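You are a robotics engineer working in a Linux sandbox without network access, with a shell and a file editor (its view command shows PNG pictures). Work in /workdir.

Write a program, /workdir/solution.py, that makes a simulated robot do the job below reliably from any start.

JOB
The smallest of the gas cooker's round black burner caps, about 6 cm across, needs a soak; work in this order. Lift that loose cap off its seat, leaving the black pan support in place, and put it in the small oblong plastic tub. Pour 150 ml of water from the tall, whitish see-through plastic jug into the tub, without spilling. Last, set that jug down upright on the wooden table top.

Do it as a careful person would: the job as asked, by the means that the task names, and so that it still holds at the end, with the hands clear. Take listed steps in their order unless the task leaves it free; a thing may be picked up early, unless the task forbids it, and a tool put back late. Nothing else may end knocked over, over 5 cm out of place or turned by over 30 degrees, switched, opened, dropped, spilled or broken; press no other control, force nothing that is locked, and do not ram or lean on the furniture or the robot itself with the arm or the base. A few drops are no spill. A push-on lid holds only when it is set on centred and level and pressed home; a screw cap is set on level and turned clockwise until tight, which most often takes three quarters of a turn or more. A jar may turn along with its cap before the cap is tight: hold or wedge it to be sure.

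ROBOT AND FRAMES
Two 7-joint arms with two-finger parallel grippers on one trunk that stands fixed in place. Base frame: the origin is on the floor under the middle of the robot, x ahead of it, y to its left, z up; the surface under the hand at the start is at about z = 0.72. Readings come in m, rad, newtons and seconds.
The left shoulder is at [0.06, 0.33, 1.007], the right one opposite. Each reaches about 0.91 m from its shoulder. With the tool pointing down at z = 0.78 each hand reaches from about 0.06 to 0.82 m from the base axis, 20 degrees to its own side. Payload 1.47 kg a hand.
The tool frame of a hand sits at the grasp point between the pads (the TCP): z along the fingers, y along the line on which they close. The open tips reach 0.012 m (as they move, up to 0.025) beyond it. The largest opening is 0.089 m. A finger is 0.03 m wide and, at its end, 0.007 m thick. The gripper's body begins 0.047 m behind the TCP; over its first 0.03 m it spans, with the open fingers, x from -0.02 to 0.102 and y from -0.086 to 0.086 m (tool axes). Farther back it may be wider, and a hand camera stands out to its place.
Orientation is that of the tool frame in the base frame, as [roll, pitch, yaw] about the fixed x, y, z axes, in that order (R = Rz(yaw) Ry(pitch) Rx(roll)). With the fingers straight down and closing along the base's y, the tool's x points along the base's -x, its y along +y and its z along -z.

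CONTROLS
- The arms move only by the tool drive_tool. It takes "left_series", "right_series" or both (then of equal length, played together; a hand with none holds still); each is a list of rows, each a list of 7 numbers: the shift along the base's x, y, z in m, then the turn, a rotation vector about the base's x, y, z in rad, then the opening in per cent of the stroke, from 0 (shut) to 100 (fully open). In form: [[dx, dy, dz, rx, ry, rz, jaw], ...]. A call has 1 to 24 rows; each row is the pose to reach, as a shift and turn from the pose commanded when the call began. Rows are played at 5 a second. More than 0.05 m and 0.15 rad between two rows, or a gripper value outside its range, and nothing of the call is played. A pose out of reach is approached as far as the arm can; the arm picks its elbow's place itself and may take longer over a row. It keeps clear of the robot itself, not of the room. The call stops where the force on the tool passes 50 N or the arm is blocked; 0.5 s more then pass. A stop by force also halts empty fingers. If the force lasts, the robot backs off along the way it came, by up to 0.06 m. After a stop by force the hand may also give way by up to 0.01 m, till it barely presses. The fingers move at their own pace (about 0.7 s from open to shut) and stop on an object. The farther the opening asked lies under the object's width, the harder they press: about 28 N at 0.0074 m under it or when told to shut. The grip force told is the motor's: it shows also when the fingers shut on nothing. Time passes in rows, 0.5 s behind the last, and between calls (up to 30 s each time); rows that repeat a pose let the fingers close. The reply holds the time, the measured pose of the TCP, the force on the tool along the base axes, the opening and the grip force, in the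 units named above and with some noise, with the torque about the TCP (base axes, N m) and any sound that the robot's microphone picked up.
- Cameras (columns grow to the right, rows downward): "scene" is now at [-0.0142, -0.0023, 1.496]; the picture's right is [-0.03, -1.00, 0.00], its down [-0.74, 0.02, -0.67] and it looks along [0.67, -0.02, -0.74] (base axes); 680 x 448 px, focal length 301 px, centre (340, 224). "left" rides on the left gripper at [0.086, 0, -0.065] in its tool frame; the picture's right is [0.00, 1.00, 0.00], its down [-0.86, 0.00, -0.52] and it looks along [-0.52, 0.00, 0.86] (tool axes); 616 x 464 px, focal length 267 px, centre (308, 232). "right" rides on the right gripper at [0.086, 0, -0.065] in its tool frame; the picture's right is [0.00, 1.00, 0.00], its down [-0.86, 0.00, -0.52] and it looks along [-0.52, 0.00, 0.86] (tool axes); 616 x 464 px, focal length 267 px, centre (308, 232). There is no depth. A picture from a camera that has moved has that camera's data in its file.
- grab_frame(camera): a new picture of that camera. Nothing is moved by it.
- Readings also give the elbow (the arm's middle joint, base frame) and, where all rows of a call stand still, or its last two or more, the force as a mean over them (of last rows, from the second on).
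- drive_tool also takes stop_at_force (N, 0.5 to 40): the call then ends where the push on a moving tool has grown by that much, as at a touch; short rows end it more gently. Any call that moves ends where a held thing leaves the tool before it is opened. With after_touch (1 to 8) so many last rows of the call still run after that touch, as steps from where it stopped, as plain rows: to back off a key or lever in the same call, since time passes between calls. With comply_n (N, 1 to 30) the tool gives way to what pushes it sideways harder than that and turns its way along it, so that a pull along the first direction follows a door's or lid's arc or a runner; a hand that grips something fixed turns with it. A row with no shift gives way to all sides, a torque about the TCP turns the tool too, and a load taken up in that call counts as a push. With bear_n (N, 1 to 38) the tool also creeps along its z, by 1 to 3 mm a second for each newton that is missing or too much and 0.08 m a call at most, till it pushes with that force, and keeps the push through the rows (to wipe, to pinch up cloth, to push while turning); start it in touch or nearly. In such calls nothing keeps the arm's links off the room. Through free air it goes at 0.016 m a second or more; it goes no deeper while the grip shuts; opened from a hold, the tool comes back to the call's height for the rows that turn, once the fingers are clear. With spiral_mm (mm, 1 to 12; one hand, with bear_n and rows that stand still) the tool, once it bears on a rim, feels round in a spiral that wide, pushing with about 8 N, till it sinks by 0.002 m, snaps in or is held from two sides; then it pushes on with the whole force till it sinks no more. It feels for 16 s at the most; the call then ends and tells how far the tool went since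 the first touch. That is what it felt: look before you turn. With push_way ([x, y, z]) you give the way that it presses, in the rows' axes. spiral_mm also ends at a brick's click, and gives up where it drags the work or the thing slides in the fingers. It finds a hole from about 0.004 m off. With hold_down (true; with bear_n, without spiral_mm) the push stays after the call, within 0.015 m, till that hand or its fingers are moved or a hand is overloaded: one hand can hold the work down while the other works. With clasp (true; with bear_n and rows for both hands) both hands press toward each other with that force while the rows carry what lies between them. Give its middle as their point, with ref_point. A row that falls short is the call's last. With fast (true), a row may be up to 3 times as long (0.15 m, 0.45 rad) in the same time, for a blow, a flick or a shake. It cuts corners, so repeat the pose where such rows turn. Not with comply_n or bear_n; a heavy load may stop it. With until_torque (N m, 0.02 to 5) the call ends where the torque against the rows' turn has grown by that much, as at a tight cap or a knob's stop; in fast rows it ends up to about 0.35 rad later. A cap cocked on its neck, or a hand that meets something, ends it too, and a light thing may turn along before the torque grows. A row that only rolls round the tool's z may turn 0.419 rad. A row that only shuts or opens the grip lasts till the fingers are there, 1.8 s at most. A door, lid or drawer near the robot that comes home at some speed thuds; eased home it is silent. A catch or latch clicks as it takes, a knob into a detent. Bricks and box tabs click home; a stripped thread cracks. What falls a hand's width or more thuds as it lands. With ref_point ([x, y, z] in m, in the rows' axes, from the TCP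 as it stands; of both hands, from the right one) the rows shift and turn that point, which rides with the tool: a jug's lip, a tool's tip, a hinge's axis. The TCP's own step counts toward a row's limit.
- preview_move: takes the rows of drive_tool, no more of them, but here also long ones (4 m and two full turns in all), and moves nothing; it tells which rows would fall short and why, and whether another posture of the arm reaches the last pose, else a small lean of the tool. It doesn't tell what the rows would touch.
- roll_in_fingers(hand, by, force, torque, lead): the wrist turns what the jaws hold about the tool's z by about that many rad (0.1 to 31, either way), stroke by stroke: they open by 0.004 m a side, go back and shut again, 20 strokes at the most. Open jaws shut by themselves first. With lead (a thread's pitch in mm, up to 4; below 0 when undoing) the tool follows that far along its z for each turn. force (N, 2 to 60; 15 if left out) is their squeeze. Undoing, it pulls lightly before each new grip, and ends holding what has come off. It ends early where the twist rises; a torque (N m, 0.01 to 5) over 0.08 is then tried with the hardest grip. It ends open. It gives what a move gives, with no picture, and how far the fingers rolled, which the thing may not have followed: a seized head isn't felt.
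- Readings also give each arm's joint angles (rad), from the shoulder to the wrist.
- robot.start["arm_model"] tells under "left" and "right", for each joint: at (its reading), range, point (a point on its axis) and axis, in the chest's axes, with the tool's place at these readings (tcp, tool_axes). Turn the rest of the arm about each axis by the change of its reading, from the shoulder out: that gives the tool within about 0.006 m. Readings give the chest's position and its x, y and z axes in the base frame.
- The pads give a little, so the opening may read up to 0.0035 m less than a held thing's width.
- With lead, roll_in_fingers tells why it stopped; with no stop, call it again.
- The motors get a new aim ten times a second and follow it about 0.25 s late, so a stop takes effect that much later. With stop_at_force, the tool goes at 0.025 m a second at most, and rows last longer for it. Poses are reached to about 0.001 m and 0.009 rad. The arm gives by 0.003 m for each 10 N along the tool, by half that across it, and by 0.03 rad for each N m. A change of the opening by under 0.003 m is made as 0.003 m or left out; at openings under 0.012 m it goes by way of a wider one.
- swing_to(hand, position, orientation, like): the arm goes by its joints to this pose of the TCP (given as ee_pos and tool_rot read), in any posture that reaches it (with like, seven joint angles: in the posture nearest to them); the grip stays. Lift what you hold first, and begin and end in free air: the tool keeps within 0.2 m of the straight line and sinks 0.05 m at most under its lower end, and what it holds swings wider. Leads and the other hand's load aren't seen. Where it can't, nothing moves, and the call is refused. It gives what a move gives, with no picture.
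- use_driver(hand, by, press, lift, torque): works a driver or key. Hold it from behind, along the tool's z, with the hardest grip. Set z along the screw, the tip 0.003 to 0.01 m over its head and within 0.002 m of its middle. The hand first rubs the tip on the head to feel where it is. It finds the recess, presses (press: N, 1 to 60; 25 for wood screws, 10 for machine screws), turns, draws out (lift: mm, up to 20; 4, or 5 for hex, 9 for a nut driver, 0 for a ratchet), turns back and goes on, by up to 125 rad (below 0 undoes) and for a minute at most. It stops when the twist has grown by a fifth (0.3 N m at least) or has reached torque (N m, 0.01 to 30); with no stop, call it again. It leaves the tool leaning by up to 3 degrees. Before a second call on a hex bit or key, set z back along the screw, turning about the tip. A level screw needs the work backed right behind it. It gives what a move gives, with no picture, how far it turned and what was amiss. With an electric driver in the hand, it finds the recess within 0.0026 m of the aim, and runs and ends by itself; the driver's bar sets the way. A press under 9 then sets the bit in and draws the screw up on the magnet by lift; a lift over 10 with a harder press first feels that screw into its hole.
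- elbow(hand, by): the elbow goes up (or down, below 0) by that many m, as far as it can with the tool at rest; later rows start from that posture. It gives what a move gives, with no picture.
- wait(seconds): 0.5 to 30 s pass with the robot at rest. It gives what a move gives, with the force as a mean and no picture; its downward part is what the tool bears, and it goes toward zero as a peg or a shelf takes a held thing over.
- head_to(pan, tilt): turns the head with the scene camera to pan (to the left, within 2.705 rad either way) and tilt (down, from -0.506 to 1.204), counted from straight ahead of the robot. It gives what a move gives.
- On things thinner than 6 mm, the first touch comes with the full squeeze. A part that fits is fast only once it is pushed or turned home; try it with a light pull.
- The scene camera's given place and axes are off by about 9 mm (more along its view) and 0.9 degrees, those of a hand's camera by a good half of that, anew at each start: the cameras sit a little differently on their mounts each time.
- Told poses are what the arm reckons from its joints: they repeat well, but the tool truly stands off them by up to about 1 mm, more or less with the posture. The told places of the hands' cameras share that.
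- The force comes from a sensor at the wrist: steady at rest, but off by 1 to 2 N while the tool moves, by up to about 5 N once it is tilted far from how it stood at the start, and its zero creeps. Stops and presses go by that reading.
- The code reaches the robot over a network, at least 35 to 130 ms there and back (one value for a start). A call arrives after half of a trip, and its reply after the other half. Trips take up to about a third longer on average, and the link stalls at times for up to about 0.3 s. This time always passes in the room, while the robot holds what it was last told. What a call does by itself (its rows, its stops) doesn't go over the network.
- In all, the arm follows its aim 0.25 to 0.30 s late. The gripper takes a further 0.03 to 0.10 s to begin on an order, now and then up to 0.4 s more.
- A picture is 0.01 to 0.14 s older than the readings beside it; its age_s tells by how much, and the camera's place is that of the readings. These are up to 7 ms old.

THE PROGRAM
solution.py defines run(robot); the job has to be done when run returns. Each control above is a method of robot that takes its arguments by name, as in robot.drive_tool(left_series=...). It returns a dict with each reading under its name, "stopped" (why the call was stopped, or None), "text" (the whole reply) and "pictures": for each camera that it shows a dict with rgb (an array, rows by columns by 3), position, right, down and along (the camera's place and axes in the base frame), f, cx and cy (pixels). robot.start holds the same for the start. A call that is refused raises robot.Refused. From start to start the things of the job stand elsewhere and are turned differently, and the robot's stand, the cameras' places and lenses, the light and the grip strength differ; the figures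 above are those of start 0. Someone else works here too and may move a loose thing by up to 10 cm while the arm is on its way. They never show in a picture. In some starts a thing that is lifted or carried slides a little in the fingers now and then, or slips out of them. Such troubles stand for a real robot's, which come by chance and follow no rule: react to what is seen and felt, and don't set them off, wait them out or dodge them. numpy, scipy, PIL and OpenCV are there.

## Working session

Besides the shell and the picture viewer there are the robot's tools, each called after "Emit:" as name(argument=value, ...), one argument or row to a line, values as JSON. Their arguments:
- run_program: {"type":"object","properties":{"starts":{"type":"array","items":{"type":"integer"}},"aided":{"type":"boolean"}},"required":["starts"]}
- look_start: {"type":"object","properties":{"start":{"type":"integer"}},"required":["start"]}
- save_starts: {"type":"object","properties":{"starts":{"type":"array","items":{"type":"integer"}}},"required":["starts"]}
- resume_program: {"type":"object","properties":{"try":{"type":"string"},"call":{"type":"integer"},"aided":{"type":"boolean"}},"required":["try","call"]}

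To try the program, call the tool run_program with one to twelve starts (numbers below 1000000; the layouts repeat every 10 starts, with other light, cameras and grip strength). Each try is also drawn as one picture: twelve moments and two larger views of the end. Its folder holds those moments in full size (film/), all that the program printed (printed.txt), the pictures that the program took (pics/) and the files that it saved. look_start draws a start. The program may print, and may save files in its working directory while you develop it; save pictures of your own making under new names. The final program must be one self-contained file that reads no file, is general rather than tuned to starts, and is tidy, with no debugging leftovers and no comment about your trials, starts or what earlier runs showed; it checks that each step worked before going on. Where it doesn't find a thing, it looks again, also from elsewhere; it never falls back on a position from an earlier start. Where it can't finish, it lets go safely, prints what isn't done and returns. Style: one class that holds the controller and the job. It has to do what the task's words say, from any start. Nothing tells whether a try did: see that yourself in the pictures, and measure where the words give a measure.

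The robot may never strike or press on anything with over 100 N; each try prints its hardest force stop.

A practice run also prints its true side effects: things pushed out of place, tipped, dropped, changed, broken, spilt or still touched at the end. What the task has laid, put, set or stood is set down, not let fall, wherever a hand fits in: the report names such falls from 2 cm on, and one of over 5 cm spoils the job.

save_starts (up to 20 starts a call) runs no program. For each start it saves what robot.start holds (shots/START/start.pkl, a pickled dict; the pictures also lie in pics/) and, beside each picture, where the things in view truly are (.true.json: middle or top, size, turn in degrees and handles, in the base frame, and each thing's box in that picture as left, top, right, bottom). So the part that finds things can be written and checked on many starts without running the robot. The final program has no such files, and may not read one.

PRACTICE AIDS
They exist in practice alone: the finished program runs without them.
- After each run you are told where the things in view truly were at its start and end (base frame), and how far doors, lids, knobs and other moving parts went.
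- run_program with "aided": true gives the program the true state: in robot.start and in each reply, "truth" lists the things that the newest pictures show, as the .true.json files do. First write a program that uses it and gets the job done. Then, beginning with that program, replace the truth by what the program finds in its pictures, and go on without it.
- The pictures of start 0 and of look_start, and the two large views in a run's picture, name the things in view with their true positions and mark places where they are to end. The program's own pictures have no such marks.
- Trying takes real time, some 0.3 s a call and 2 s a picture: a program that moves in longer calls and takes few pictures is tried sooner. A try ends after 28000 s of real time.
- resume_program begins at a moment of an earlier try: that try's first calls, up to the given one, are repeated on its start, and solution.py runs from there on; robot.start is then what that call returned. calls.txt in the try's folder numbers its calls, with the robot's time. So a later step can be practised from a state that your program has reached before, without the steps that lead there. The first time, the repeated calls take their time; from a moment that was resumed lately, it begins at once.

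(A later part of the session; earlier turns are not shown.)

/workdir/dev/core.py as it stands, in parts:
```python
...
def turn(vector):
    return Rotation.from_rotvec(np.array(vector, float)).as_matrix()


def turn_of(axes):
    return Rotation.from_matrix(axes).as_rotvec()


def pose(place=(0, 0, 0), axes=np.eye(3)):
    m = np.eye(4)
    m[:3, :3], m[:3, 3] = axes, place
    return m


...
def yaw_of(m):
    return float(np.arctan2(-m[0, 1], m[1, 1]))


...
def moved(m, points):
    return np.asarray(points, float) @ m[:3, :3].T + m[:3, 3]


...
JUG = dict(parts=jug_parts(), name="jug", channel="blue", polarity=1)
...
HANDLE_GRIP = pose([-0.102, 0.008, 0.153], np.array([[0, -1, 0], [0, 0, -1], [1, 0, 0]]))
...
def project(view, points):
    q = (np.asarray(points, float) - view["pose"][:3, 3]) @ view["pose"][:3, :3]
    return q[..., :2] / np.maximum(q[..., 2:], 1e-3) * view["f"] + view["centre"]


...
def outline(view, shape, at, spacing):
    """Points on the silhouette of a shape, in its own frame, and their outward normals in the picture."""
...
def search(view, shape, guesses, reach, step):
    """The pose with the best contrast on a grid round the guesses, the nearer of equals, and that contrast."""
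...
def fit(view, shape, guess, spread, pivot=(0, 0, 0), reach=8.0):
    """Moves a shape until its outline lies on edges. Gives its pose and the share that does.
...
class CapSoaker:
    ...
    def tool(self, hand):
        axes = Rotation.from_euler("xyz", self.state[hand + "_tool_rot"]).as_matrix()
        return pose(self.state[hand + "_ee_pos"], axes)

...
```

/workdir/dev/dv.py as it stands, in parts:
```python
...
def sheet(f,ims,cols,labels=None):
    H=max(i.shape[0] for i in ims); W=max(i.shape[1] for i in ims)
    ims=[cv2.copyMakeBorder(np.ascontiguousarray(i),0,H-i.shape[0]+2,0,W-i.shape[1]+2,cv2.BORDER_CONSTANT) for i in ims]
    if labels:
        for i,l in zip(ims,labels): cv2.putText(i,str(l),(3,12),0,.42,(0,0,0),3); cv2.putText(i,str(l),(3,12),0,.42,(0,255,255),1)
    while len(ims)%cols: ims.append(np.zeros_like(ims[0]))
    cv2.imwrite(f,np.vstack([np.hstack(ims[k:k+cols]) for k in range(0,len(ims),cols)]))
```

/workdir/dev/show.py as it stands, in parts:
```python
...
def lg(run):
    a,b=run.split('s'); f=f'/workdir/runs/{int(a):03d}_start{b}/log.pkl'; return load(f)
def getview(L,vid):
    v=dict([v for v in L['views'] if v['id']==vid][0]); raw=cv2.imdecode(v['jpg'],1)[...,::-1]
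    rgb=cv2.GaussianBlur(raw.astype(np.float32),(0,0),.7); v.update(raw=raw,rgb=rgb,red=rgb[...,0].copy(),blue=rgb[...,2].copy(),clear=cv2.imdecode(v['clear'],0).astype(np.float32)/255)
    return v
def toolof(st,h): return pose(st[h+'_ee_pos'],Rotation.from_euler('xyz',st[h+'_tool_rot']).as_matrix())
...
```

Emit:
run_program(
  starts=[1005,1009,125,135,145,128,138,131],
  aided=true,
)

```text
start 1005: the program ran to its end; ended at 165 s after 136 calls; force stops 0; side effects: none; picture: runs/027_start1005/film.png
truly, at the start (base frame, m): small burner cap middle [0.701, -0.062, 0.83], turned 180.0 degrees; clear plastic tub middle [0.273, -0.133, 0.741], turned -26.0 degrees; plastic jug middle [0.62, 0.077, 0.937], turned -4.0 degrees; back left ring knob middle [0.567, 0.135, 0.767], turned to 0.0 degrees (shut 0.0, open 160.0); front left ring knob middle [0.567, 0.245, 0.767], turned to 0.0 degrees (shut 0.0, open 160.0); back right ring knob middle [0.567, 0.0, 0.767], turned to 0.0 degrees (shut 0.0, open 160.0); large burner cap middle [0.708, 0.201, 0.83], turned 180.0 degrees; front right ring knob middle [0.567, -0.11, 0.767], turned to 0.0 degrees (shut 0.0, open 160.0)
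truly, at the end (base frame, m): clear plastic tub middle [0.273, -0.133, 0.741], turned -26.0 degrees; plastic jug middle [0.423, 0.126, 0.826], turned -20.0 degrees; milk jug middle [0.565, 0.685, 0.77], turned -80.0 degrees; bowl of boiled managu middle [0.655, 0.5, 0.76], turned 180.0 degrees; oven mitt middle [0.655, -0.627, 0.954]; front left ring knob middle [0.567, 0.245, 0.767], turned to 0.0 degrees (shut 0.0, open 160.0); front right ring knob middle [0.567, -0.11, 0.767], turned to 0.0 degrees (shut 0.0, open 160.0); right table drawer middle [0.434, 0.53, 0.616], slid to -0.0 (shut 0.0, open 0.32)
truly, parts that move: back left ring knob turns from 0 (shut) to 160 (open) degrees: 0 at the start, 0 to 0 on the way, 0 at the end; front left ring knob turns from 0 (shut) to 160 (open) degrees: 0 at the start, 0 to 0 on the way, 0 at the end; back right ring knob turns from 0 (shut) to 160 (open) degrees: 0 at the start, 0 to 0 on the way, 0 at the end; front right ring knob turns from 0 (shut) to 160 (open) degrees: 0 at the start, 0 to 0 on the way, 0 at the end; right table drawer slides from 0 (shut) to 320 (open) mm: -0 at the start, -0 to -0 on the way, -0 at the end
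[  81.9] < take_jug  END volume 387.8274888839567 opening 0.0156
Trouble in pouring 150 ml into the tub: the left hand fell short of its aim
[  89.1] < take_jug  END volume 387.8274888839567 opening 0.0160
[ 156.9] END set-down weight 357.8 volume 242.7
Done: the cap soaks in 150 ml and the jug stands on the table.
[ 165.0] END real 488 s cpu 8 mem 167

start 1009: the program ran to its end; ended at 162 s after 119 calls; force stops 0; side effects: none; picture: runs/027_start1009/film.png
truly, at the start (base frame, m): small burner cap middle [0.701, -0.112, 0.83], turned 180.0 degrees; clear plastic tub middle [0.493, 0.039, 0.741], turned 177.0 degrees; plastic jug middle [0.62, 0.027, 0.937], turned -4.0 degrees; front right ring knob middle [0.567, -0.16, 0.767], turned to 0.0 degrees (shut 0.0, open 160.0); back right ring knob middle [0.567, -0.05, 0.767], turned to 0.0 degrees (shut 0.0, open 160.0); front left ring knob middle [0.567, 0.195, 0.767], turned to 0.0 degrees (shut 0.0, open 160.0); back left ring knob middle [0.567, 0.085, 0.767], turned to 0.0 degrees (shut 0.0, open 160.0); large burner cap middle [0.708, 0.151, 0.83], turned 180.0 degrees
truly, at the end (base frame, m): clear plastic tub middle [0.493, 0.039, 0.741], turned 177.0 degrees; plastic jug middle [0.376, 0.215, 0.826], turned -30.0 degrees; milk jug middle [0.565, 0.635, 0.77], turned -80.0 degrees; front right ring knob middle [0.567, -0.16, 0.767], turned to 0.0 degrees (shut 0.0, open 160.0); bowl of boiled managu middle [0.655, 0.45, 0.76], turned 180.0 degrees; right table drawer middle [0.434, 0.48, 0.616], slid to -0.0 (shut 0.0, open 0.32); oven mitt middle [0.655, -0.677, 0.954]; front left ring knob middle [0.567, 0.195, 0.767], turned to 0.0 degrees (shut 0.0,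 open 160.0); salt dish middle [0.685, 0.63, 0.743], turned 180.0 degrees
truly, parts that move: front right ring knob turns from 0 (shut) to 160 (open) degrees: 0 at the start, 0 to 0 on the way, 0 at the end; back right ring knob turns from 0 (shut) to 160 (open) degrees: 0 at the start, 0 to 0 on the way, 0 at the end; front left ring knob turns from 0 (shut) to 160 (open) degrees: 0 at the start, 0 to 0 on the way, 0 at the end; back left ring knob turns from 0 (shut) to 160 (open) degrees: 0 at the start, 0 to 0 on the way, 0 at the end; right table drawer slides from 0 (shut) to 320 (open) mm: -0 at the start, -0 to -0 on the way, -0 at the end
[  59.6] < take_jug  END volume 407.05568780119086 opening 0.0156
[  94.4] < take_jug  END volume 407.05568780119086 opening 0.0156
[ 154.6] END set-down weight 419.0 volume 265.4
Done: the cap soaks in 150 ml and the jug stands on the table.
[ 161.4] END real 520 s cpu 7 mem 167

start 125: the program ran to its end; ended at 153 s after 119 calls; force stops 0; side effects: none; picture: runs/027_start125/film.png
truly, at the start (base frame, m): small burner cap middle [0.701, -0.062, 0.83], turned 180.0 degrees; clear plastic tub middle [0.273, -0.133, 0.741], turned -26.0 degrees; plastic jug middle [0.62, 0.077, 0.937], turned -4.0 degrees; back left ring knob middle [0.567, 0.135, 0.767], turned to 0.0 degrees (shut 0.0, open 160.0); back right ring knob middle [0.567, 0.0, 0.767], turned to 0.0 degrees (shut 0.0, open 160.0); front left ring knob middle [0.567, 0.245, 0.767], turned to 0.0 degrees (shut 0.0, open 160.0); front right ring knob middle [0.567, -0.11, 0.767], turned to 0.0 degrees (shut 0.0, open 160.0); large burner cap middle [0.708, 0.201, 0.83], turned -180.0 degrees
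truly, at the end (base frame, m): clear plastic tub middle [0.273, -0.133, 0.741], turned -26.0 degrees; plastic jug middle [0.424, 0.126, 0.826], turned -20.0 degrees; milk jug middle [0.565, 0.685, 0.77], turned -80.0 degrees; bowl of boiled managu middle [0.655, 0.5, 0.76], turned 180.0 degrees; oven mitt middle [0.656, -0.627, 0.954]; front left ring knob middle [0.567, 0.245, 0.767], turned to 0.0 degrees (shut 0.0, open 160.0); front right ring knob middle [0.567, -0.11, 0.767], turned to 0.0 degrees (shut 0.0, open 160.0); right table drawer middle [0.434, 0.53, 0.616], slid to -0.0 (shut 0.0, open 0.32)
truly, parts that move: back left ring knob turns from 0 (shut) to 160 (open) degrees: 0 at the start, 0 to 0 on the way, 0 at the end; back right ring knob turns from 0 (shut) to 160 (open) degrees: 0 at the start, 0 to 0 on the way, 0 at the end; front left ring knob turns from 0 (shut) to 160 (open) degrees: 0 at the start, 0 to 0 on the way, 0 at the end; front right ring knob turns from 0 (shut) to 160 (open) degrees: 0 at the start, 0 to 0 on the way, 0 at the end; right table drawer slides from 0 (shut) to 320 (open) mm: -0 at the start, -0 to -0 on the way, -0 at the end
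[  81.3] < take_jug  END volume 386.08692840153793 opening 0.0155
[ 145.3] END set-down weight 403.2 volume 241.2
Done: the cap soaks in 148 ml and the jug stands on the table.
[ 152.6] END real 428 s cpu 7 mem 167

start 135: the program ran to its end; ended at 161 s after 127 calls; force stops 0; side effects: none; picture: runs/027_start135/film.png
truly, at the start (base frame, m): small burner cap middle [0.701, -0.062, 0.83], turned 180.0 degrees; clear plastic tub middle [0.273, -0.133, 0.741], turned -26.0 degrees; plastic jug middle [0.62, 0.077, 0.937], turned -4.0 degrees; back left ring knob middle [0.567, 0.135, 0.767], turned to 0.0 degrees (shut 0.0, open 160.0); back right ring knob middle [0.567, 0.0, 0.767], turned to 0.0 degrees (shut 0.0, open 160.0); front left ring knob middle [0.567, 0.245, 0.767], turned to 0.0 degrees (shut 0.0, open 160.0); front right ring knob middle [0.567, -0.11, 0.767], turned to 0.0 degrees (shut 0.0, open 160.0); large burner cap middle [0.708, 0.201, 0.83], turned 180.0 degrees
truly, at the end (base frame, m): clear plastic tub middle [0.274, -0.132, 0.741], turned -26.0 degrees; plastic jug middle [0.424, 0.128, 0.826], turned -19.0 degrees; milk jug middle [0.565, 0.685, 0.77], turned -80.0 degrees; bowl of boiled managu middle [0.655, 0.5, 0.76], turned 180.0 degrees; oven mitt middle [0.655, -0.627, 0.954]; front left ring knob middle [0.567, 0.245, 0.767], turned to 0.0 degrees (shut 0.0, open 160.0); front right ring knob middle [0.567, -0.11, 0.767], turned to 0.0 degrees (shut 0.0, open 160.0); right table drawer middle [0.434, 0.53, 0.616], slid to -0.0 (shut 0.0, open 0.32)
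truly, parts that move: back left ring knob turns from 0 (shut) to 160 (open) degrees: 0 at the start, 0 to 0 on the way, 0 at the end; back right ring knob turns from 0 (shut) to 160 (open) degrees: 0 at the start, 0 to 0 on the way, 0 at the end; front left ring knob turns from 0 (shut) to 160 (open) degrees: 0 at the start, 0 to 0 on the way, 0 at the end; front right ring knob turns from 0 (shut) to 160 (open) degrees: 0 at the start, 0 to 0 on the way, 0 at the end; right table drawer slides from 0 (shut) to 320 (open) mm: -0 at the start, -0 to -0 on the way, -0 at the end
[  78.5] < take_jug  END volume 304.74300411328335 opening 0.0156
[ 153.2] END set-down weight 354.7 volume 161.9
Done: the cap soaks in 149 ml and the jug stands on the table.
[ 160.7] END real 552 s cpu 8 mem 167

start 145: the program ran to its end; ended at 181 s after 137 calls; force stops 0; side effects: none; picture: runs/027_start145/film.png
truly, at the start (base frame, m): small burner cap middle [0.701, -0.062, 0.83], turned 180.0 degrees; clear plastic tub middle [0.273, -0.133, 0.741], turned -26.0 degrees; plastic jug middle [0.62, 0.077, 0.937], turned -4.0 degrees; back right ring knob middle [0.567, 0.0, 0.767], turned to 0.0 degrees (shut 0.0, open 160.0); back left ring knob middle [0.567, 0.135, 0.767], turned to 0.0 degrees (shut 0.0, open 160.0); front right ring knob middle [0.567, -0.11, 0.767], turned to 0.0 degrees (shut 0.0, open 160.0); front left ring knob middle [0.567, 0.245, 0.767], turned to 0.0 degrees (shut 0.0, open 160.0); large burner cap middle [0.708, 0.201, 0.83], turned -180.0 degrees
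truly, at the end (base frame, m): clear plastic tub middle [0.273, -0.133, 0.741], turned -26.0 degrees; plastic jug middle [0.424, 0.127, 0.826], turned -20.0 degrees; milk jug middle [0.565, 0.685, 0.77], turned -80.0 degrees; bowl of boiled managu middle [0.655, 0.5, 0.76], turned 180.0 degrees; oven mitt middle [0.656, -0.627, 0.954]; front left ring knob middle [0.567, 0.245, 0.767], turned to 0.0 degrees (shut 0.0, open 160.0); front right ring knob middle [0.567, -0.11, 0.767], turned to 0.0 degrees (shut 0.0, open 160.0); right table drawer middle [0.434, 0.53, 0.616], slid to -0.0 (shut 0.0, open 0.32)
truly, parts that move: back right ring knob turns from 0 (shut) to 160 (open) degrees: 0 at the start, 0 to 0 on the way, 0 at the end; back left ring knob turns from 0 (shut) to 160 (open) degrees: 0 at the start, 0 to 0 on the way, 0 at the end; front right ring knob turns from 0 (shut) to 160 (open) degrees: 0 at the start, 0 to 0 on the way, 0 at the end; front left ring knob turns from 0 (shut) to 160 (open) degrees: 0 at the start, 0 to 0 on the way, 0 at the end; right table drawer slides from 0 (shut) to 320 (open) mm: -0 at the start, -0 to -0 on the way, -0 at the end
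[  36.3] STOPPED 30 drive_tool stopped in row 1 (right hand): the held thing left the tool; the commanded pose is now the measured one [1.2, -0.5, -0.
Trouble in putting the cap in the tub: the right arm was stopped: stopped in row 1 (right hand): the held thing left the tool; the commanded pose is now the measured one
[  36.9] STOPPED 31 drive_tool stopped in row 2 (right hand): the held thing left the tool; the commanded pose is now the measured one [1.2, -0.3, -0.
Trouble in putting the cap in the tub: the right arm was stopped: stopped in row 2 (right hand): the held thing left the tool; the commanded pose is now the measured one
[ 110.2] < take_jug  END volume 375.6270514907321 opening 0.0156
[ 173.5] END set-down weight 390.4 volume 233.0
Done: the cap soaks in 147 ml and the jug stands on the table.
[ 180.9] END real 470 s cpu 9 mem 168

start 128: the program ran to its end; ended at 174 s after 126 calls; force stops 0; side effects: none; picture: runs/027_start128/film.png
truly, at the start (base frame, m): small burner cap middle [0.701, -0.062, 0.83], turned 180.0 degrees; clear plastic tub middle [0.378, -0.048, 0.741], turned 116.0 degrees; plastic jug middle [0.62, 0.077, 0.937], turned -4.0 degrees; front left ring knob middle [0.567, 0.245, 0.767], turned to 0.0 degrees (shut 0.0, open 160.0); back left ring knob middle [0.567, 0.135, 0.767], turned to 0.0 degrees (shut 0.0, open 160.0); large burner cap middle [0.708, 0.201, 0.83], turned -180.0 degrees; back right ring knob middle [0.567, 0.0, 0.767], turned to 0.0 degrees (shut 0.0, open 160.0); front right ring knob middle [0.567, -0.11, 0.767], turned to 0.0 degrees (shut 0.0, open 160.0)
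truly, at the end (base frame, m): clear plastic tub middle [0.378, -0.048, 0.741], turned 116.0 degrees; plastic jug middle [0.434, 0.141, 0.826], turned -19.0 degrees; milk jug middle [0.565, 0.685, 0.77], turned -80.0 degrees; bowl of boiled managu middle [0.655, 0.5, 0.76], turned 180.0 degrees; oven mitt middle [0.656, -0.627, 0.954]; front left ring knob middle [0.567, 0.245, 0.767], turned to 0.0 degrees (shut 0.0, open 160.0); front right ring knob middle [0.567, -0.11, 0.767], turned to 0.0 degrees (shut 0.0, open 160.0); right table drawer middle [0.434, 0.53, 0.616], slid to -0.0 (shut 0.0, open 0.32)
truly, parts that move: front left ring knob turns from 0 (shut) to 160 (open) degrees: 0 at the start, 0 to 0 on the way, 0 at the end; back left ring knob turns from 0 (shut) to 160 (open) degrees: 0 at the start, 0 to 0 on the way, 0 at the end; back right ring knob turns from 0 (shut) to 160 (open) degrees: 0 at the start, 0 to 0 on the way, 0 at the end; front right ring knob turns from 0 (shut) to 160 (open) degrees: 0 at the start, 0 to 0 on the way, 0 at the end; right table drawer slides from 0 (shut) to 320 (open) mm: -0 at the start, -0 to -0 on the way, -0 at the end
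[  89.6] < take_jug  END volume 325.39226759967056 opening 0.0156
[ 165.6] END set-down weight 335.9 volume 177.5
Done: the cap soaks in 151 ml and the jug stands on the table.
[ 173.3] END real 519 s cpu 7 mem 167

start 138: the program ran to its end; ended at 287 s after 262 calls; force stops 0; side effects: jug is still touched; picture: runs/027_start138/film.png
truly, at the start (base frame, m): small burner cap middle [0.701, -0.062, 0.83], turned 180.0 degrees; clear plastic tub middle [0.378, -0.048, 0.741], turned 116.0 degrees; plastic jug middle [0.62, 0.077, 0.937], turned -4.0 degrees; back left ring knob middle [0.567, 0.135, 0.767], turned to 0.0 degrees (shut 0.0, open 160.0); front left ring knob middle [0.567, 0.245, 0.767], turned to 0.0 degrees (shut 0.0, open 160.0); back right ring knob middle [0.567, 0.0, 0.767], turned to 0.0 degrees (shut 0.0, open 160.0); large burner cap middle [0.708, 0.201, 0.83], turned 180.0 degrees; front right ring knob middle [0.567, -0.11, 0.767], turned to 0.0 degrees (shut 0.0, open 160.0)
truly, at the end (base frame, m): clear plastic tub middle [0.378, -0.048, 0.741], turned 116.0 degrees; plastic jug middle [0.426, 0.142, 0.891], turned -26.0 degrees; back left ring knob middle [0.567, 0.135, 0.767], turned to 0.0 degrees (shut 0.0, open 160.0); front left ring knob middle [0.567, 0.245, 0.767], turned to 0.0 degrees (shut 0.0, open 160.0); back right ring knob middle [0.567, 0.0, 0.767], turned to 0.0 degrees (shut 0.0, open 160.0); large burner cap middle [0.708, 0.201, 0.83], turned 180.0 degrees; front right ring knob middle [0.567, -0.11, 0.767], turned to 0.0 degrees (shut 0.0, open 160.0); oven mitt middle [0.655, -0.627, 0.954]
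truly, parts that move: back left ring knob turns from 0 (shut) to 160 (open) degrees: 0 at the start, 0 to 0 on the way, 0 at the end; front left ring knob turns from 0 (shut) to 160 (open) degrees: 0 at the start, 0 to 0 on the way, 0 at the end; back right ring knob turns from 0 (shut) to 160 (open) degrees: 0 at the start, 0 to 0 on the way, 0 at the end; front right ring knob turns from 0 (shut) to 160 (open) degrees: 0 at the start, 0 to 0 on the way, 0 at the end; right table drawer slides from 0 (shut) to 320 (open) mm: -0 at the start, -0 to -0 on the way, -0 at the end
[  83.5] < take_jug  END volume 321.9431110350419 opening 0.0156
Trouble in standing the jug on the table: the hand camera does not show how the jug is held
Trouble in standing the jug on the table: the hand camera does not show how the jug is held
Trouble in standing the jug on the table: the hand camera does not show how the jug is held
Trouble in standing the jug on the table: the hand camera does not show how the jug is held
Trouble in standing the jug on the table: the hand camera does not show how the jug is held
Trouble in standing the jug on the table: the hand camera does not show how the jug is held
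Trouble in standing the jug on the table: the hand camera does not show how the jug is held
Trouble in standing the jug on the table: the hand camera does not show how the jug is held
Trouble in standing the jug on the table: the hand camera does not show how the jug is held
Trouble in standing the jug on the table: the hand camera does not show how the jug is held
Trouble in standing the jug on the table: the hand camera does not show how the jug is held
Trouble in standing the jug on the table: the hand camera does not show how the jug is held
Trouble in standing the jug on the table: the hand camera does not show how the jug is held
Trouble in standing the jug on the table: the hand camera does not show how the jug is held
Trouble in standing the jug on the table: the hand camera does not show how the jug is held
Trouble in letting go: the hand camera does not show how the jug is held
Trouble in letting go: the hand camera does not show how the jug is held
Trouble in letting go: the hand camera does not show how the jug is held
Not done: standing the jug on the table.
[ 287.2] END real 745 s cpu 27 mem 179

start 131: the program ran to its end; ended at 154 s after 117 calls; force stops 0; side effects: none; picture: runs/027_start131/film.png
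truly, at the start (base frame, m): small burner cap middle [0.701, -0.062, 0.83], turned 180.0 degrees; clear plastic tub middle [0.285, 0.04, 0.741], turned -142.0 degrees; plastic jug middle [0.62, 0.077, 0.937], turned -4.0 degrees
truly, at the end (base frame, m): clear plastic tub middle [0.285, 0.04, 0.741], turned -142.0 degrees; plastic jug middle [0.443, 0.13, 0.826], turned -20.0 degrees; milk jug middle [0.565, 0.685, 0.77], turned -80.0 degrees; bowl of boiled managu middle [0.655, 0.5, 0.76], turned 180.0 degrees; oven mitt middle [0.655, -0.627, 0.954]; front left ring knob middle [0.567, 0.245, 0.767], turned to 0.0 degrees (shut 0.0, open 160.0); front right ring knob middle [0.567, -0.11, 0.767], turned to 0.0 degrees (shut 0.0, open 160.0); right table drawer middle [0.434, 0.53, 0.616], slid to -0.0 (shut 0.0, open 0.32)
truly, parts that move: front left ring knob turns from 0 (shut) to 160 (open) degrees: 0 at the start, 0 to 0 on the way, 0 at the end; right table drawer slides from 0 (shut) to 320 (open) mm: -0 at the start, -0 to -0 on the way, -0 at the end; front right ring knob turns from 0 (shut) to 160 (open) degrees: 0 at the start, 0 to 0 on the way, 0 at the end; back right ring knob turns from 0 (shut) to 160 (open) degrees: 0 at the start, 0 to 0 on the way, 0 at the end; back left ring knob turns from 0 (shut) to 160 (open) degrees: 0 at the start, 0 to 0 on the way, 0 at the end
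[  83.0] < take_jug  END volume 386.08645083916235 opening 0.0157
[ 146.2] END set-down weight 411.3 volume 244.2
Done: the cap soaks in 148 ml and the jug stands on the table.
[ 153.9] END real 476 s cpu 7 mem 167
```

```bash
cd /workdir; grep -E "< watch_jug|! watch_jug|< read_water|> lower_jug|> stand_jug" runs/027_start138/dev.txt | head -22 | cut -c1-190; grep -n "! watch_jug" -B45 runs/027_start138/dev.txt | grep "fit jug" | head -38 | awk '{print $NF}' | tr '\n' ' '; grep "! watch_jug" -B3 runs/027_start138/dev.txt | grep "fit jug" | head -3; grep -E "fit jug \['[0-9]+_left" runs/027_start138/dev.txt | awk '{print $5,$NF}' | awk '!s[$1]++' | tr '\n' ' '
```

```text
[  83.5] < watch_jug  in hand [-2.  -0.3 -5.5] rpy [-1.   1.5 -0.2] open 0.0156
[  89.1] < watch_jug  in hand [-1.7 -0.3 -5.9] rpy [-0.9  1.5 -0.4] open 0.0156
[  93.4] < watch_jug  in hand [-1.8 -0.3 -5.9] rpy [-0.9  1.4 -0.4] open 0.0156
[  93.4] < read_water  volume 326.7 tare 48.5 poured 0.0 crest 0.00
[  96.0] < watch_jug  in hand [-1.8 -0.4 -5.9] rpy [-0.9  1.1 -0.5] open 0.0156
[ 109.5] < watch_jug  in hand [-1.7 -0.4 -6. ] rpy [-0.7  1.1 -0.5] open 0.0156
[ 109.5] < read_water  volume 194.2 tare 49.4 poured 132.4 crest -0.12
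[ 112.1] < watch_jug  in hand [-1.9 -0.3 -5.8] rpy [-0.9  1.  -0.4] open 0.0156
[ 119.8] < watch_jug  in hand [ -1.3  -0.5 -10.7] rpy [-1.2  1.2 -0.3] open 0.0151
[ 119.8] < read_water  volume 193.0 tare 39.4 poured 133.7 crest 0.16
[ 122.5] < watch_jug  in hand [ -1.4  -0.5 -10.7] rpy [-1.4  1.1 -0.7] open 0.0156
[ 131.9] < watch_jug  in hand [ -2.   -1.3 -24.1] rpy [-0.7  1.1 -8.5] open 0.0180
[ 131.9] < read_water  volume 178.5 tare 40.7 poured 148.2 crest 0.16
[ 131.9] > stand_jug call 117
[ 144.1] > lower_jug call 124 (0.4450 0.1350 0.7200 y-20.0 t-0.0)
[ 146.3] ! watch_jug RuntimeError('the hand camera does not show how the jug is held') L[ 1.42 -1.18 -1.7   2.66  0.38  0.94 -2.09] R[-0.32 -0.62  0.17  2.4   0.1   1.36  1.37]
[ 146.3] > stand_jug call 126
[ 152.4] > lower_jug call 132 (0.4450 0.1350 0.7200 y-20.0 t-0.0)
[ 154.6] ! watch_jug RuntimeError('the hand camera does not show how the jug is held') L[ 1.42 -1.18 -1.69  2.66  0.38  0.93 -2.09] R[-0.32 -0.62  0.17  2.4   0.1   1.36  1.37]
[ 154.6] > stand_jug call 134
[ 160.8] > lower_jug call 140 (0.4450 0.1350 0.7200 y-20.0 t-0.0)
[ 163.0] ! watch_jug RuntimeError('the hand camera does not show how the jug is held') L[ 1.42 -1.18 -1.69  2.66  0.38  0.94 -2.08] R[-0.32 -0.62  0.17  2.4   0.1   1.36  1.37]
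0.11 0.11 0.13 0.22 0.22 0.20 0.18 0.11 0.27 0.23 0.27 0.25 0.31 0.24 0.02 0.15 0.07 0.18 0.19 0.34 0.11 0.33 0.14 0.18 0.18 0.10 0.00 0.02 0.25 0.06 0.00 0.06 0.28 0.08 0.02 0.15 0.23 0.10 [ 146.3]    fit jug ['126_left'] (0.4535 0.1548 0.7949 y-27.9 t0.0) share 0.15
[ 146.3]    fit jug ['126_left'] (0.4545 0.1570 0.7905 y-21.4 t-0.6) share 0.23
[ 146.3]    fit jug ['126_left'] (0.4545 0.1574 0.7942 y-14.0 t-0.9) share 0.10
['54_left'] 0.92 ['56_left'] 0.87 ['58_left'] 0.87 ['65_left'] 0.92 ['72_left'] 0.85 ['77_left'] 0.90 ['80_left'] 0.86 ['87_left'] 0.88 ['90_left'] 0.84 ['96_left'] 0.92 ['99_left'] 0.78 ['106_left'] 0.25 ['126_left'] 0.11 ['134_left'] 0.16 ['142_left'] 0.14 ['150_left'] 0.16 ['158_left'] 0.21 ['166_left'] 0.16 ['174_left'] 0.17 ['182_left'] 0.14 ['190_left'] 0.18 ['198_left'] 0.19 ['206_left'] 0.20 ['214_left'] 0.20 ['222_left'] 0.22 ['230_left'] 0.17 ['238_left'] 0.13 ['246_left'] 0.18 ['254_left'] 0.14 ['262_left'] 0.21 
```

```bash
cd /workdir; cat > dev/t_raw.py <<'E'
from show import *
import sys
run,ids=sys.argv[1].split(':'); L=lg(run); ims=[];labs=[]
for k in ids.split(','):
    v=[v for v in L['views'] if v['id'].split('_')[0]==k][0]; V=getview(L,v['id']); im=np.ascontiguousarray(V['raw'][...,::-1])
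    t=v['truth'].get('plastic jug'); print(v['id'],t and {a:t[a] for a in t if a in('centre','yaw','tilt','turn')}, v['state']['left_opening'], v['state']['left_finger_force'], v['state']['left_torque'])
    if v['jug_in_hand'] is not None:
        at=toolof(v['state'],'left')@v['jug_in_hand']; p,n=outline(V,JUG,at,6)
        for q in project(V,moved(at,p)):
            if abs(q).max()<5000: cv2.circle(im,tuple(int(x*8) for x in q),9,(0,255,0),-1,cv2.LINE_AA,3)
    ims.append(im); labs.append(v['id'])
sheet('dev/m.png',ims,3,labs)
E
grep -E "fit tub" runs/027_start138/dev.txt | awk '{print $5}' | uniq | sed -n 8,16p | tr '\n' ' '; python3 dev/t_raw.py 27s138:90,99,106,126,262,123
```

```text
['49_scene'] ['50_right'] ['67_scene'] ['68_right'] ['73_scene'] ['74_right'] ['81_scene'] ['82_right'] ['91_scene'] 90_left {'centre': [0.308, 0.076, 0.839], 'yaw': -59.0, 'tilt': 73} 0.0156 27.8 [0.01, -0.25, -0.18]
99_left {'centre': [0.304, 0.074, 0.84], 'yaw': -66.0, 'tilt': 73} 0.0156 27.7 [-0.03, -0.21, -0.14]
106_left {'centre': [0.302, 0.087, 0.877], 'yaw': -70.0, 'tilt': 36} 0.018 23.4 [0.21, -0.11, -0.2]
126_left {'centre': [0.425, 0.142, 0.892], 'yaw': -26.0, 'tilt': 1} 0.0103 24.9 [0.44, 0.2, 0.07]
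262_left {'centre': [0.426, 0.142, 0.891], 'yaw': -26.0, 'tilt': 2} 0.0096 25.9 [0.41, 0.21, 0.07]
123_scene {'centre': [0.425, 0.142, 0.892], 'yaw': -26.0, 'tilt': 1} 0.0103 25.2 [0.45, 0.19, 0.08]
```

View /workdir/dev/m.png

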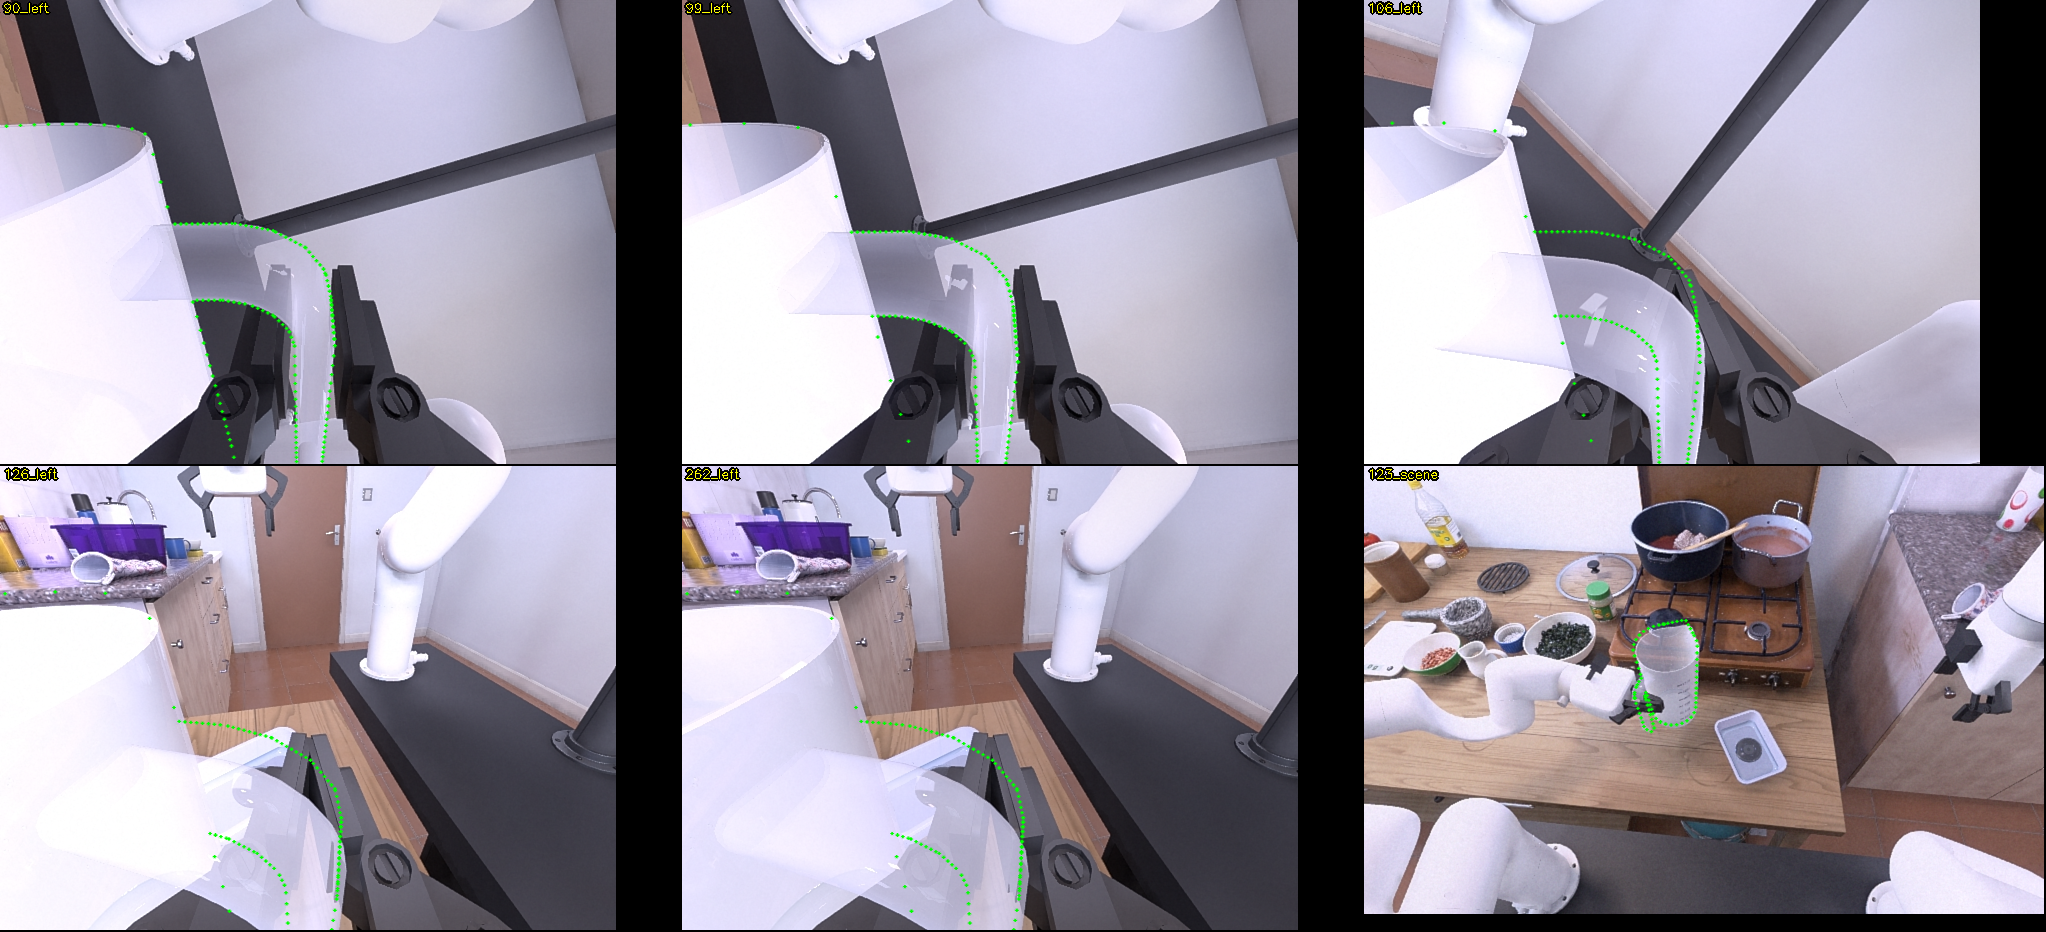

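```bash
cd /workdir; python3 - <<'E'
import glob,re,numpy as np
first=[]
for f in sorted(glob.glob('runs/0[12]*_start*/dev.txt')):
    if int(f[5:8])<16: continue
    rows=[]
    for l in open(f):
        m=re.search(r'^\[ *([\d.]+)\] < watch_jug +in hand \[(.*?)\] rpy \[(.*?)\] open ([\d.]+)',l)
        if m: rows.append((float(m[1]),np.array(m[2].split(),float),np.array(m[3].split(),float),float(m[4])))
        elif '> lower_jug' in l: rows.append('L')
        elif '! watch_jug' in l: rows.append('!')
    R=[r for r in rows if not isinstance(r,str)]
    if not R: continue
    first.append(R[0][1])
    if max(np.linalg.norm(r[1]-R[0][1]) for r in R)>3.5 or '!' in rows:
        out=[];last=None
        for r in rows:
            if isinstance(r,str): out.append(r); continue
            if last is None or np.linalg.norm(r[1]-last)>2: out.append('%.0fs(%.0f %.0f %.0f|%.0f %.0f %.0f|%.0f)'%(r[0],*r[1],*r[2],r[3]*1000)); last=r[1]
        print(f[5:-8],' '.join(out[:12]))
first=np.array(first); print(len(first),first.mean(0).round(1),first.std(0).round(1),first.min(0),first.max(0))
E
```

```text
016_start38 88s(1 -0 -0|-0 2 -0|16) 94s(-2 -1 -6|-1 2 -3|16) L 136s(-2 -1 -8|-1 2 -5|16)
016_start39 82s(1 -1 -1|0 2 -1|16) 116s(-1 -1 -5|-0 2 -2|16) 154s(-2 -1 -12|-1 2 -4|15) L
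016_start40 85s(-1 -0 -0|-0 2 1|16) 109s(-2 -1 -7|-1 1 -1|16) 121s(-2 -1 -11|-1 1 -3|15) L
016_start42 148s(-0 -0 -1|0 2 0|16) 154s(-2 -0 -6|-1 2 -0|16) 187s(-2 -1 -9|-2 2 -2|15) L 193s(-2 -1 -12|-2 2 -2|16)
016_start44 60s(-0 -0 0|0 2 0|16) 99s(-2 -0 -6|-1 2 -2|16) L
016_start47 84s(-1 -0 0|-1 2 0|16) 111s(-1 -0 -5|-1 2 -2|16) 141s(-2 -1 -9|-4 1 -6|16) L
016_start49 58s(-1 -0 0|-0 2 1|16) 92s(-2 -0 -12|0 2 -2|16) 118s(-2 -1 -15|-0 1 -3|15) 121s(-2 -1 -19|-0 1 -5|15) L 166s(-1 -0 0|-0 1 0|16) 170s(-2 -0 -5|-1 1 -2|16) 177s(-2 -1 -13|-1 1 -5|15) L
019_start106 67s(-1 -0 -1|-0 2 0|16) 228s(-2 -1 -4|-1 2 -1|16) 256s(-1 -1 -7|-1 2 -3|16) L 273s(-1 -1 -10|-1 2 -5|16)
019_start107 80s(-2 -0 2|-1 1 1|16) 120s(-1 -0 -0|-0 1 0|16) 134s(-1 -0 -6|-0 1 -2|16) L
022_start106 144s(-1 -0 -0|-0 2 1|16) 168s(-0 -1 -2|0 2 -1|16) L 186s(-1 -1 -12|-0 2 -2|16)
022_start107 59s(-2 0 3|-0 1 1|16) 89s(-2 -0 -3|-1 1 -1|16) 127s(-1 -0 -5|-0 1 -2|16) L 133s(-2 -0 -3|-1 1 -0|16)
022_start80 88s(-0 -0 0|0 2 0|16) 93s(-1 -0 -2|-0 2 -3|16) 124s(-2 -1 -5|-1 1 -4|16) L 143s(-2 -1 -7|-0 1 -5|16)
022_start85 81s(-0 -0 -0|0 1 0|16) 89s(-1 -0 -4|-1 2 -3|16) 113s(-1 -0 -11|-2 1 -4|16) 133s(-1 -1 -14|-2 1 -5|15) L 142s(-2 -1 -16|1 1 -8|15)
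023_start74 58s(-0 -0 -0|0 2 -0|16) 107s(-0 -6 -26|0 1 -15|16) 107s(1 -15 -51|0 2 -28|16) L 155s(0 -1 -1|-0 2 -1|16) L
023_start82 168s(-0 -0 -0|-0 2 0|16) 195s(-1 -1 -6|-1 1 -2|16) 208s(-1 -1 -12|-2 1 -4|15) L 215s(-1 -1 -15|1 2 -8|15)
023_start84 54s(0 -0 -0|0 2 -0|16) 121s(-1 -0 -4|0 2 0|16) 166s(-1 -0 -6|0 2 -1|16) 178s(-1 -1 -12|-0 2 -3|15) L 185s(-1 -1 -15|1 2 -4|15)
023_start88 88s(-2 -0 1|-1 2 1|16) 102s(-2 -0 -1|-1 1 0|16) 117s(-2 -0 -8|-2 1 -1|16) L 133s(-2 -1 -12|-1 2 -4|16)
023_start90 86s(0 -0 -0|0 2 -0|16) 92s(-1 -1 -7|2 2 -6|16) L
023_start91 89s(-1 -1 -1|-0 2 0|16) 96s(-2 -1 -4|-2 2 -2|16) L 138s(0 -2 -11|4 3 -10|16)
025_start122 154s(-1 -0 0|0 2 0|16) 186s(-1 -0 -2|0 1 -0|16) L 204s(-2 -0 -7|-1 1 -2|16)
025_start123 58s(-0 -0 -1|-0 2 -1|16) 99s(-1 -1 -4|-0 2 -2|16) 103s(-2 -1 -7|0 2 -3|16) 107s(-1 -1 -11|3 2 -7|16) 109s(-1 -1 -17|2 1 -8|15) L 156s(-2 -0 -2|-0 2 -0|16) 162s(-2 -1 -7|-1 2 -2|16) 183s(-2 -1 -10|-2 1 -4|16) 193s(-2 -1 -14|-1 1 -6|15) L 205s(-2 -1 -18|-1 2 -8|15)
025_start126 170s(-0 -1 -0|-0 2 -0|16) 179s(-2 -1 -11|-1 2 -2|16) L 220s(-2 -1 -14|-1 2 -3|15)
025_start127 60s(0 -0 1|-0 2 0|16) 101s(1 -1 -1|0 2 -1|16) L
025_start129 92s(-0 -1 -0|-0 2 -0|16) 123s(-2 -1 -4|-1 2 -2|16) L 191s(-2 -1 -10|1 2 -6|16)
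027_start1005 82s(-0 -0 0|-0 2 0|16) 99s(-2 -0 -3|-1 1 -1|16) 112s(-2 -1 -8|-1 1 -3|16) L 143s(-2 -1 -10|-0 2 -5|16)
027_start135 78s(0 -0 0|-0 2 -0|16) 86s(-1 -0 -3|-0 2 -1|16) 130s(-1 -0 -6|-1 2 -2|16) L 139s(-2 -1 -11|0 2 -6|16)
027_start138 84s(-2 -0 -6|-1 2 -0|16) 120s(-1 -0 -11|-1 1 -0|15) 132s(-2 -1 -24|-1 1 -8|18) L ! L ! L ! L ! L
72 [-0.3 -0.4 -0. ] [0.9 0.2 1.2] [-2.2 -0.9 -5.5] [1.9 0.3 3.4]
```

```bash
cd /workdir; cat > dev/t_hang.py <<'E'
from show import *
L=lg('27s138'); ims=[];labs=[]
for vid in ('106_left','126_left','134_left','262_left'):
    V=getview(L,vid); t=V['truth']['plastic jug']; tool=toolof(V['state'],'left'); held=tool@V['jug_in_hand']
    print({k:v for k,v in t.items() if k not in('box',)})
    spread,pivot=np.array([0.002,0.003,0.004,0.04,0.025,0.04]),HANDLE_GRIP[:3,3]
    slides=[pose([x,y,z])@pose(pivot,turn([roll,pitch,0]))@pose(-pivot)@pose(axes=turn([0,0,spin])) for x in (-0.006,0,0.006) for z in (-0.008,0) for y in (-0.008,0,0.008) for roll in (0,) for pitch in (0,) for spin in (-0.3,-0.2,-0.1,0)]
    res=sorted([fit(V,JUG,held@m,spread,pivot,reach=16) for m in slides],key=lambda r:-r[1])
    for jug,share in res[:3]:
        ih=np.linalg.inv(tool)@jug
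        print(vid,'%.2f'%share,(moved(ih,pivot)*1000).round(1),np.degrees(turn_of((HANDLE_GRIP@ih)[:3,:3])).round(1),moved(jug,[0,0,0.106]).round(3),round(np.degrees(yaw_of(jug)),1))
    im=np.ascontiguousarray(V['raw'][...,::-1]); at=res[0][0]; p,n=outline(V,JUG,at,4)
    for q in project(V,moved(at,p)):
        if abs(q).max()<5000: cv2.circle(im,tuple(int(x*8) for x in q),9,(0,255,0),-1,cv2.LINE_AA,3)
    cv2.drawContours(im,cv2.findContours(V['clear'].astype(np.uint8),cv2.RETR_LIST,cv2.CHAIN_APPROX_NONE)[0],-1,(255,0,255),1)
    ims.append(im); labs.append(vid)
sheet('dev/m.png',ims[:2]+ims[3:],3,labs[:2]+labs[3:])
E
python3 dev/t_hang.py
```

```text
{'name': 'plastic jug', 'centre': [0.302, 0.087, 0.877], 'size': [0.192, 0.124, 0.212], 'yaw': -70.0, 'tilt': 36, 'foot_top_z': [0.731, 1.022]}
106_left 0.71 [ -7.2  -2.6 -15.5] [-4.1  0.7 -6.7] [0.299 0.069 0.863] -63.3
106_left 0.71 [ -6.2  -2.5 -16.2] [-3.9  0.9 -5.5] [0.302 0.07  0.863] -62.4
106_left 0.58 [ -7.4  -2.5 -15.5] [-2.4  0.8 -5.9] [0.301 0.071 0.862] -63.6
{'name': 'plastic jug', 'centre': [0.425, 0.142, 0.892], 'size': [0.192, 0.124, 0.212], 'yaw': -26.0, 'tilt': 1, 'foot_top_z': [0.783, 1.0]}
126_left 0.63 [-10.6 -16.6 -43.1] [ -2.3   1.6 -26.7] [0.445 0.122 0.89 ] -38.5
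126_left 0.62 [-10.  -11.5 -34.1] [ -2.2   1.7 -20.9] [0.445 0.123 0.89 ] -32.6
126_left 0.59 [ -9.   -6.  -23.7] [ -2.    1.9 -13.8] [0.444 0.124 0.89 ] -25.5
{'name': 'plastic jug', 'centre': [0.426, 0.142, 0.892], 'size': [0.192, 0.124, 0.212], 'yaw': -25.0, 'tilt': 1, 'foot_top_z': [0.783, 1.001]}
134_left 0.65 [-10.8 -16.6 -43.1] [ -2.4   1.5 -26.8] [0.446 0.123 0.89 ] -38.0
134_left 0.62 [-10.2 -11.  -33.8] [ -2.3   1.6 -20.5] [0.446 0.123 0.89 ] -31.7
134_left 0.61 [ -9.2  -5.8 -24. ] [ -2.    1.7 -13.7] [0.445 0.125 0.89 ] -24.9
{'name': 'plastic jug', 'centre': [0.426, 0.142, 0.891], 'size': [0.192, 0.124, 0.212], 'yaw': -26.0, 'tilt': 2, 'foot_top_z': [0.781, 1.001]}
262_left 0.62 [-11.5  -3.  -26.8] [ -3.8   1.4 -14.8] [0.441 0.126 0.888] -26.0
262_left 0.53 [ -7.   -9.  -32.7] [  0.3   1.4 -19. ] [0.446 0.127 0.892] -30.2
262_left 0.52 [ -9.9 -16.4 -49.4] [ -2.6   1.8 -28.8] [0.444 0.127 0.89 ] -40.0
```

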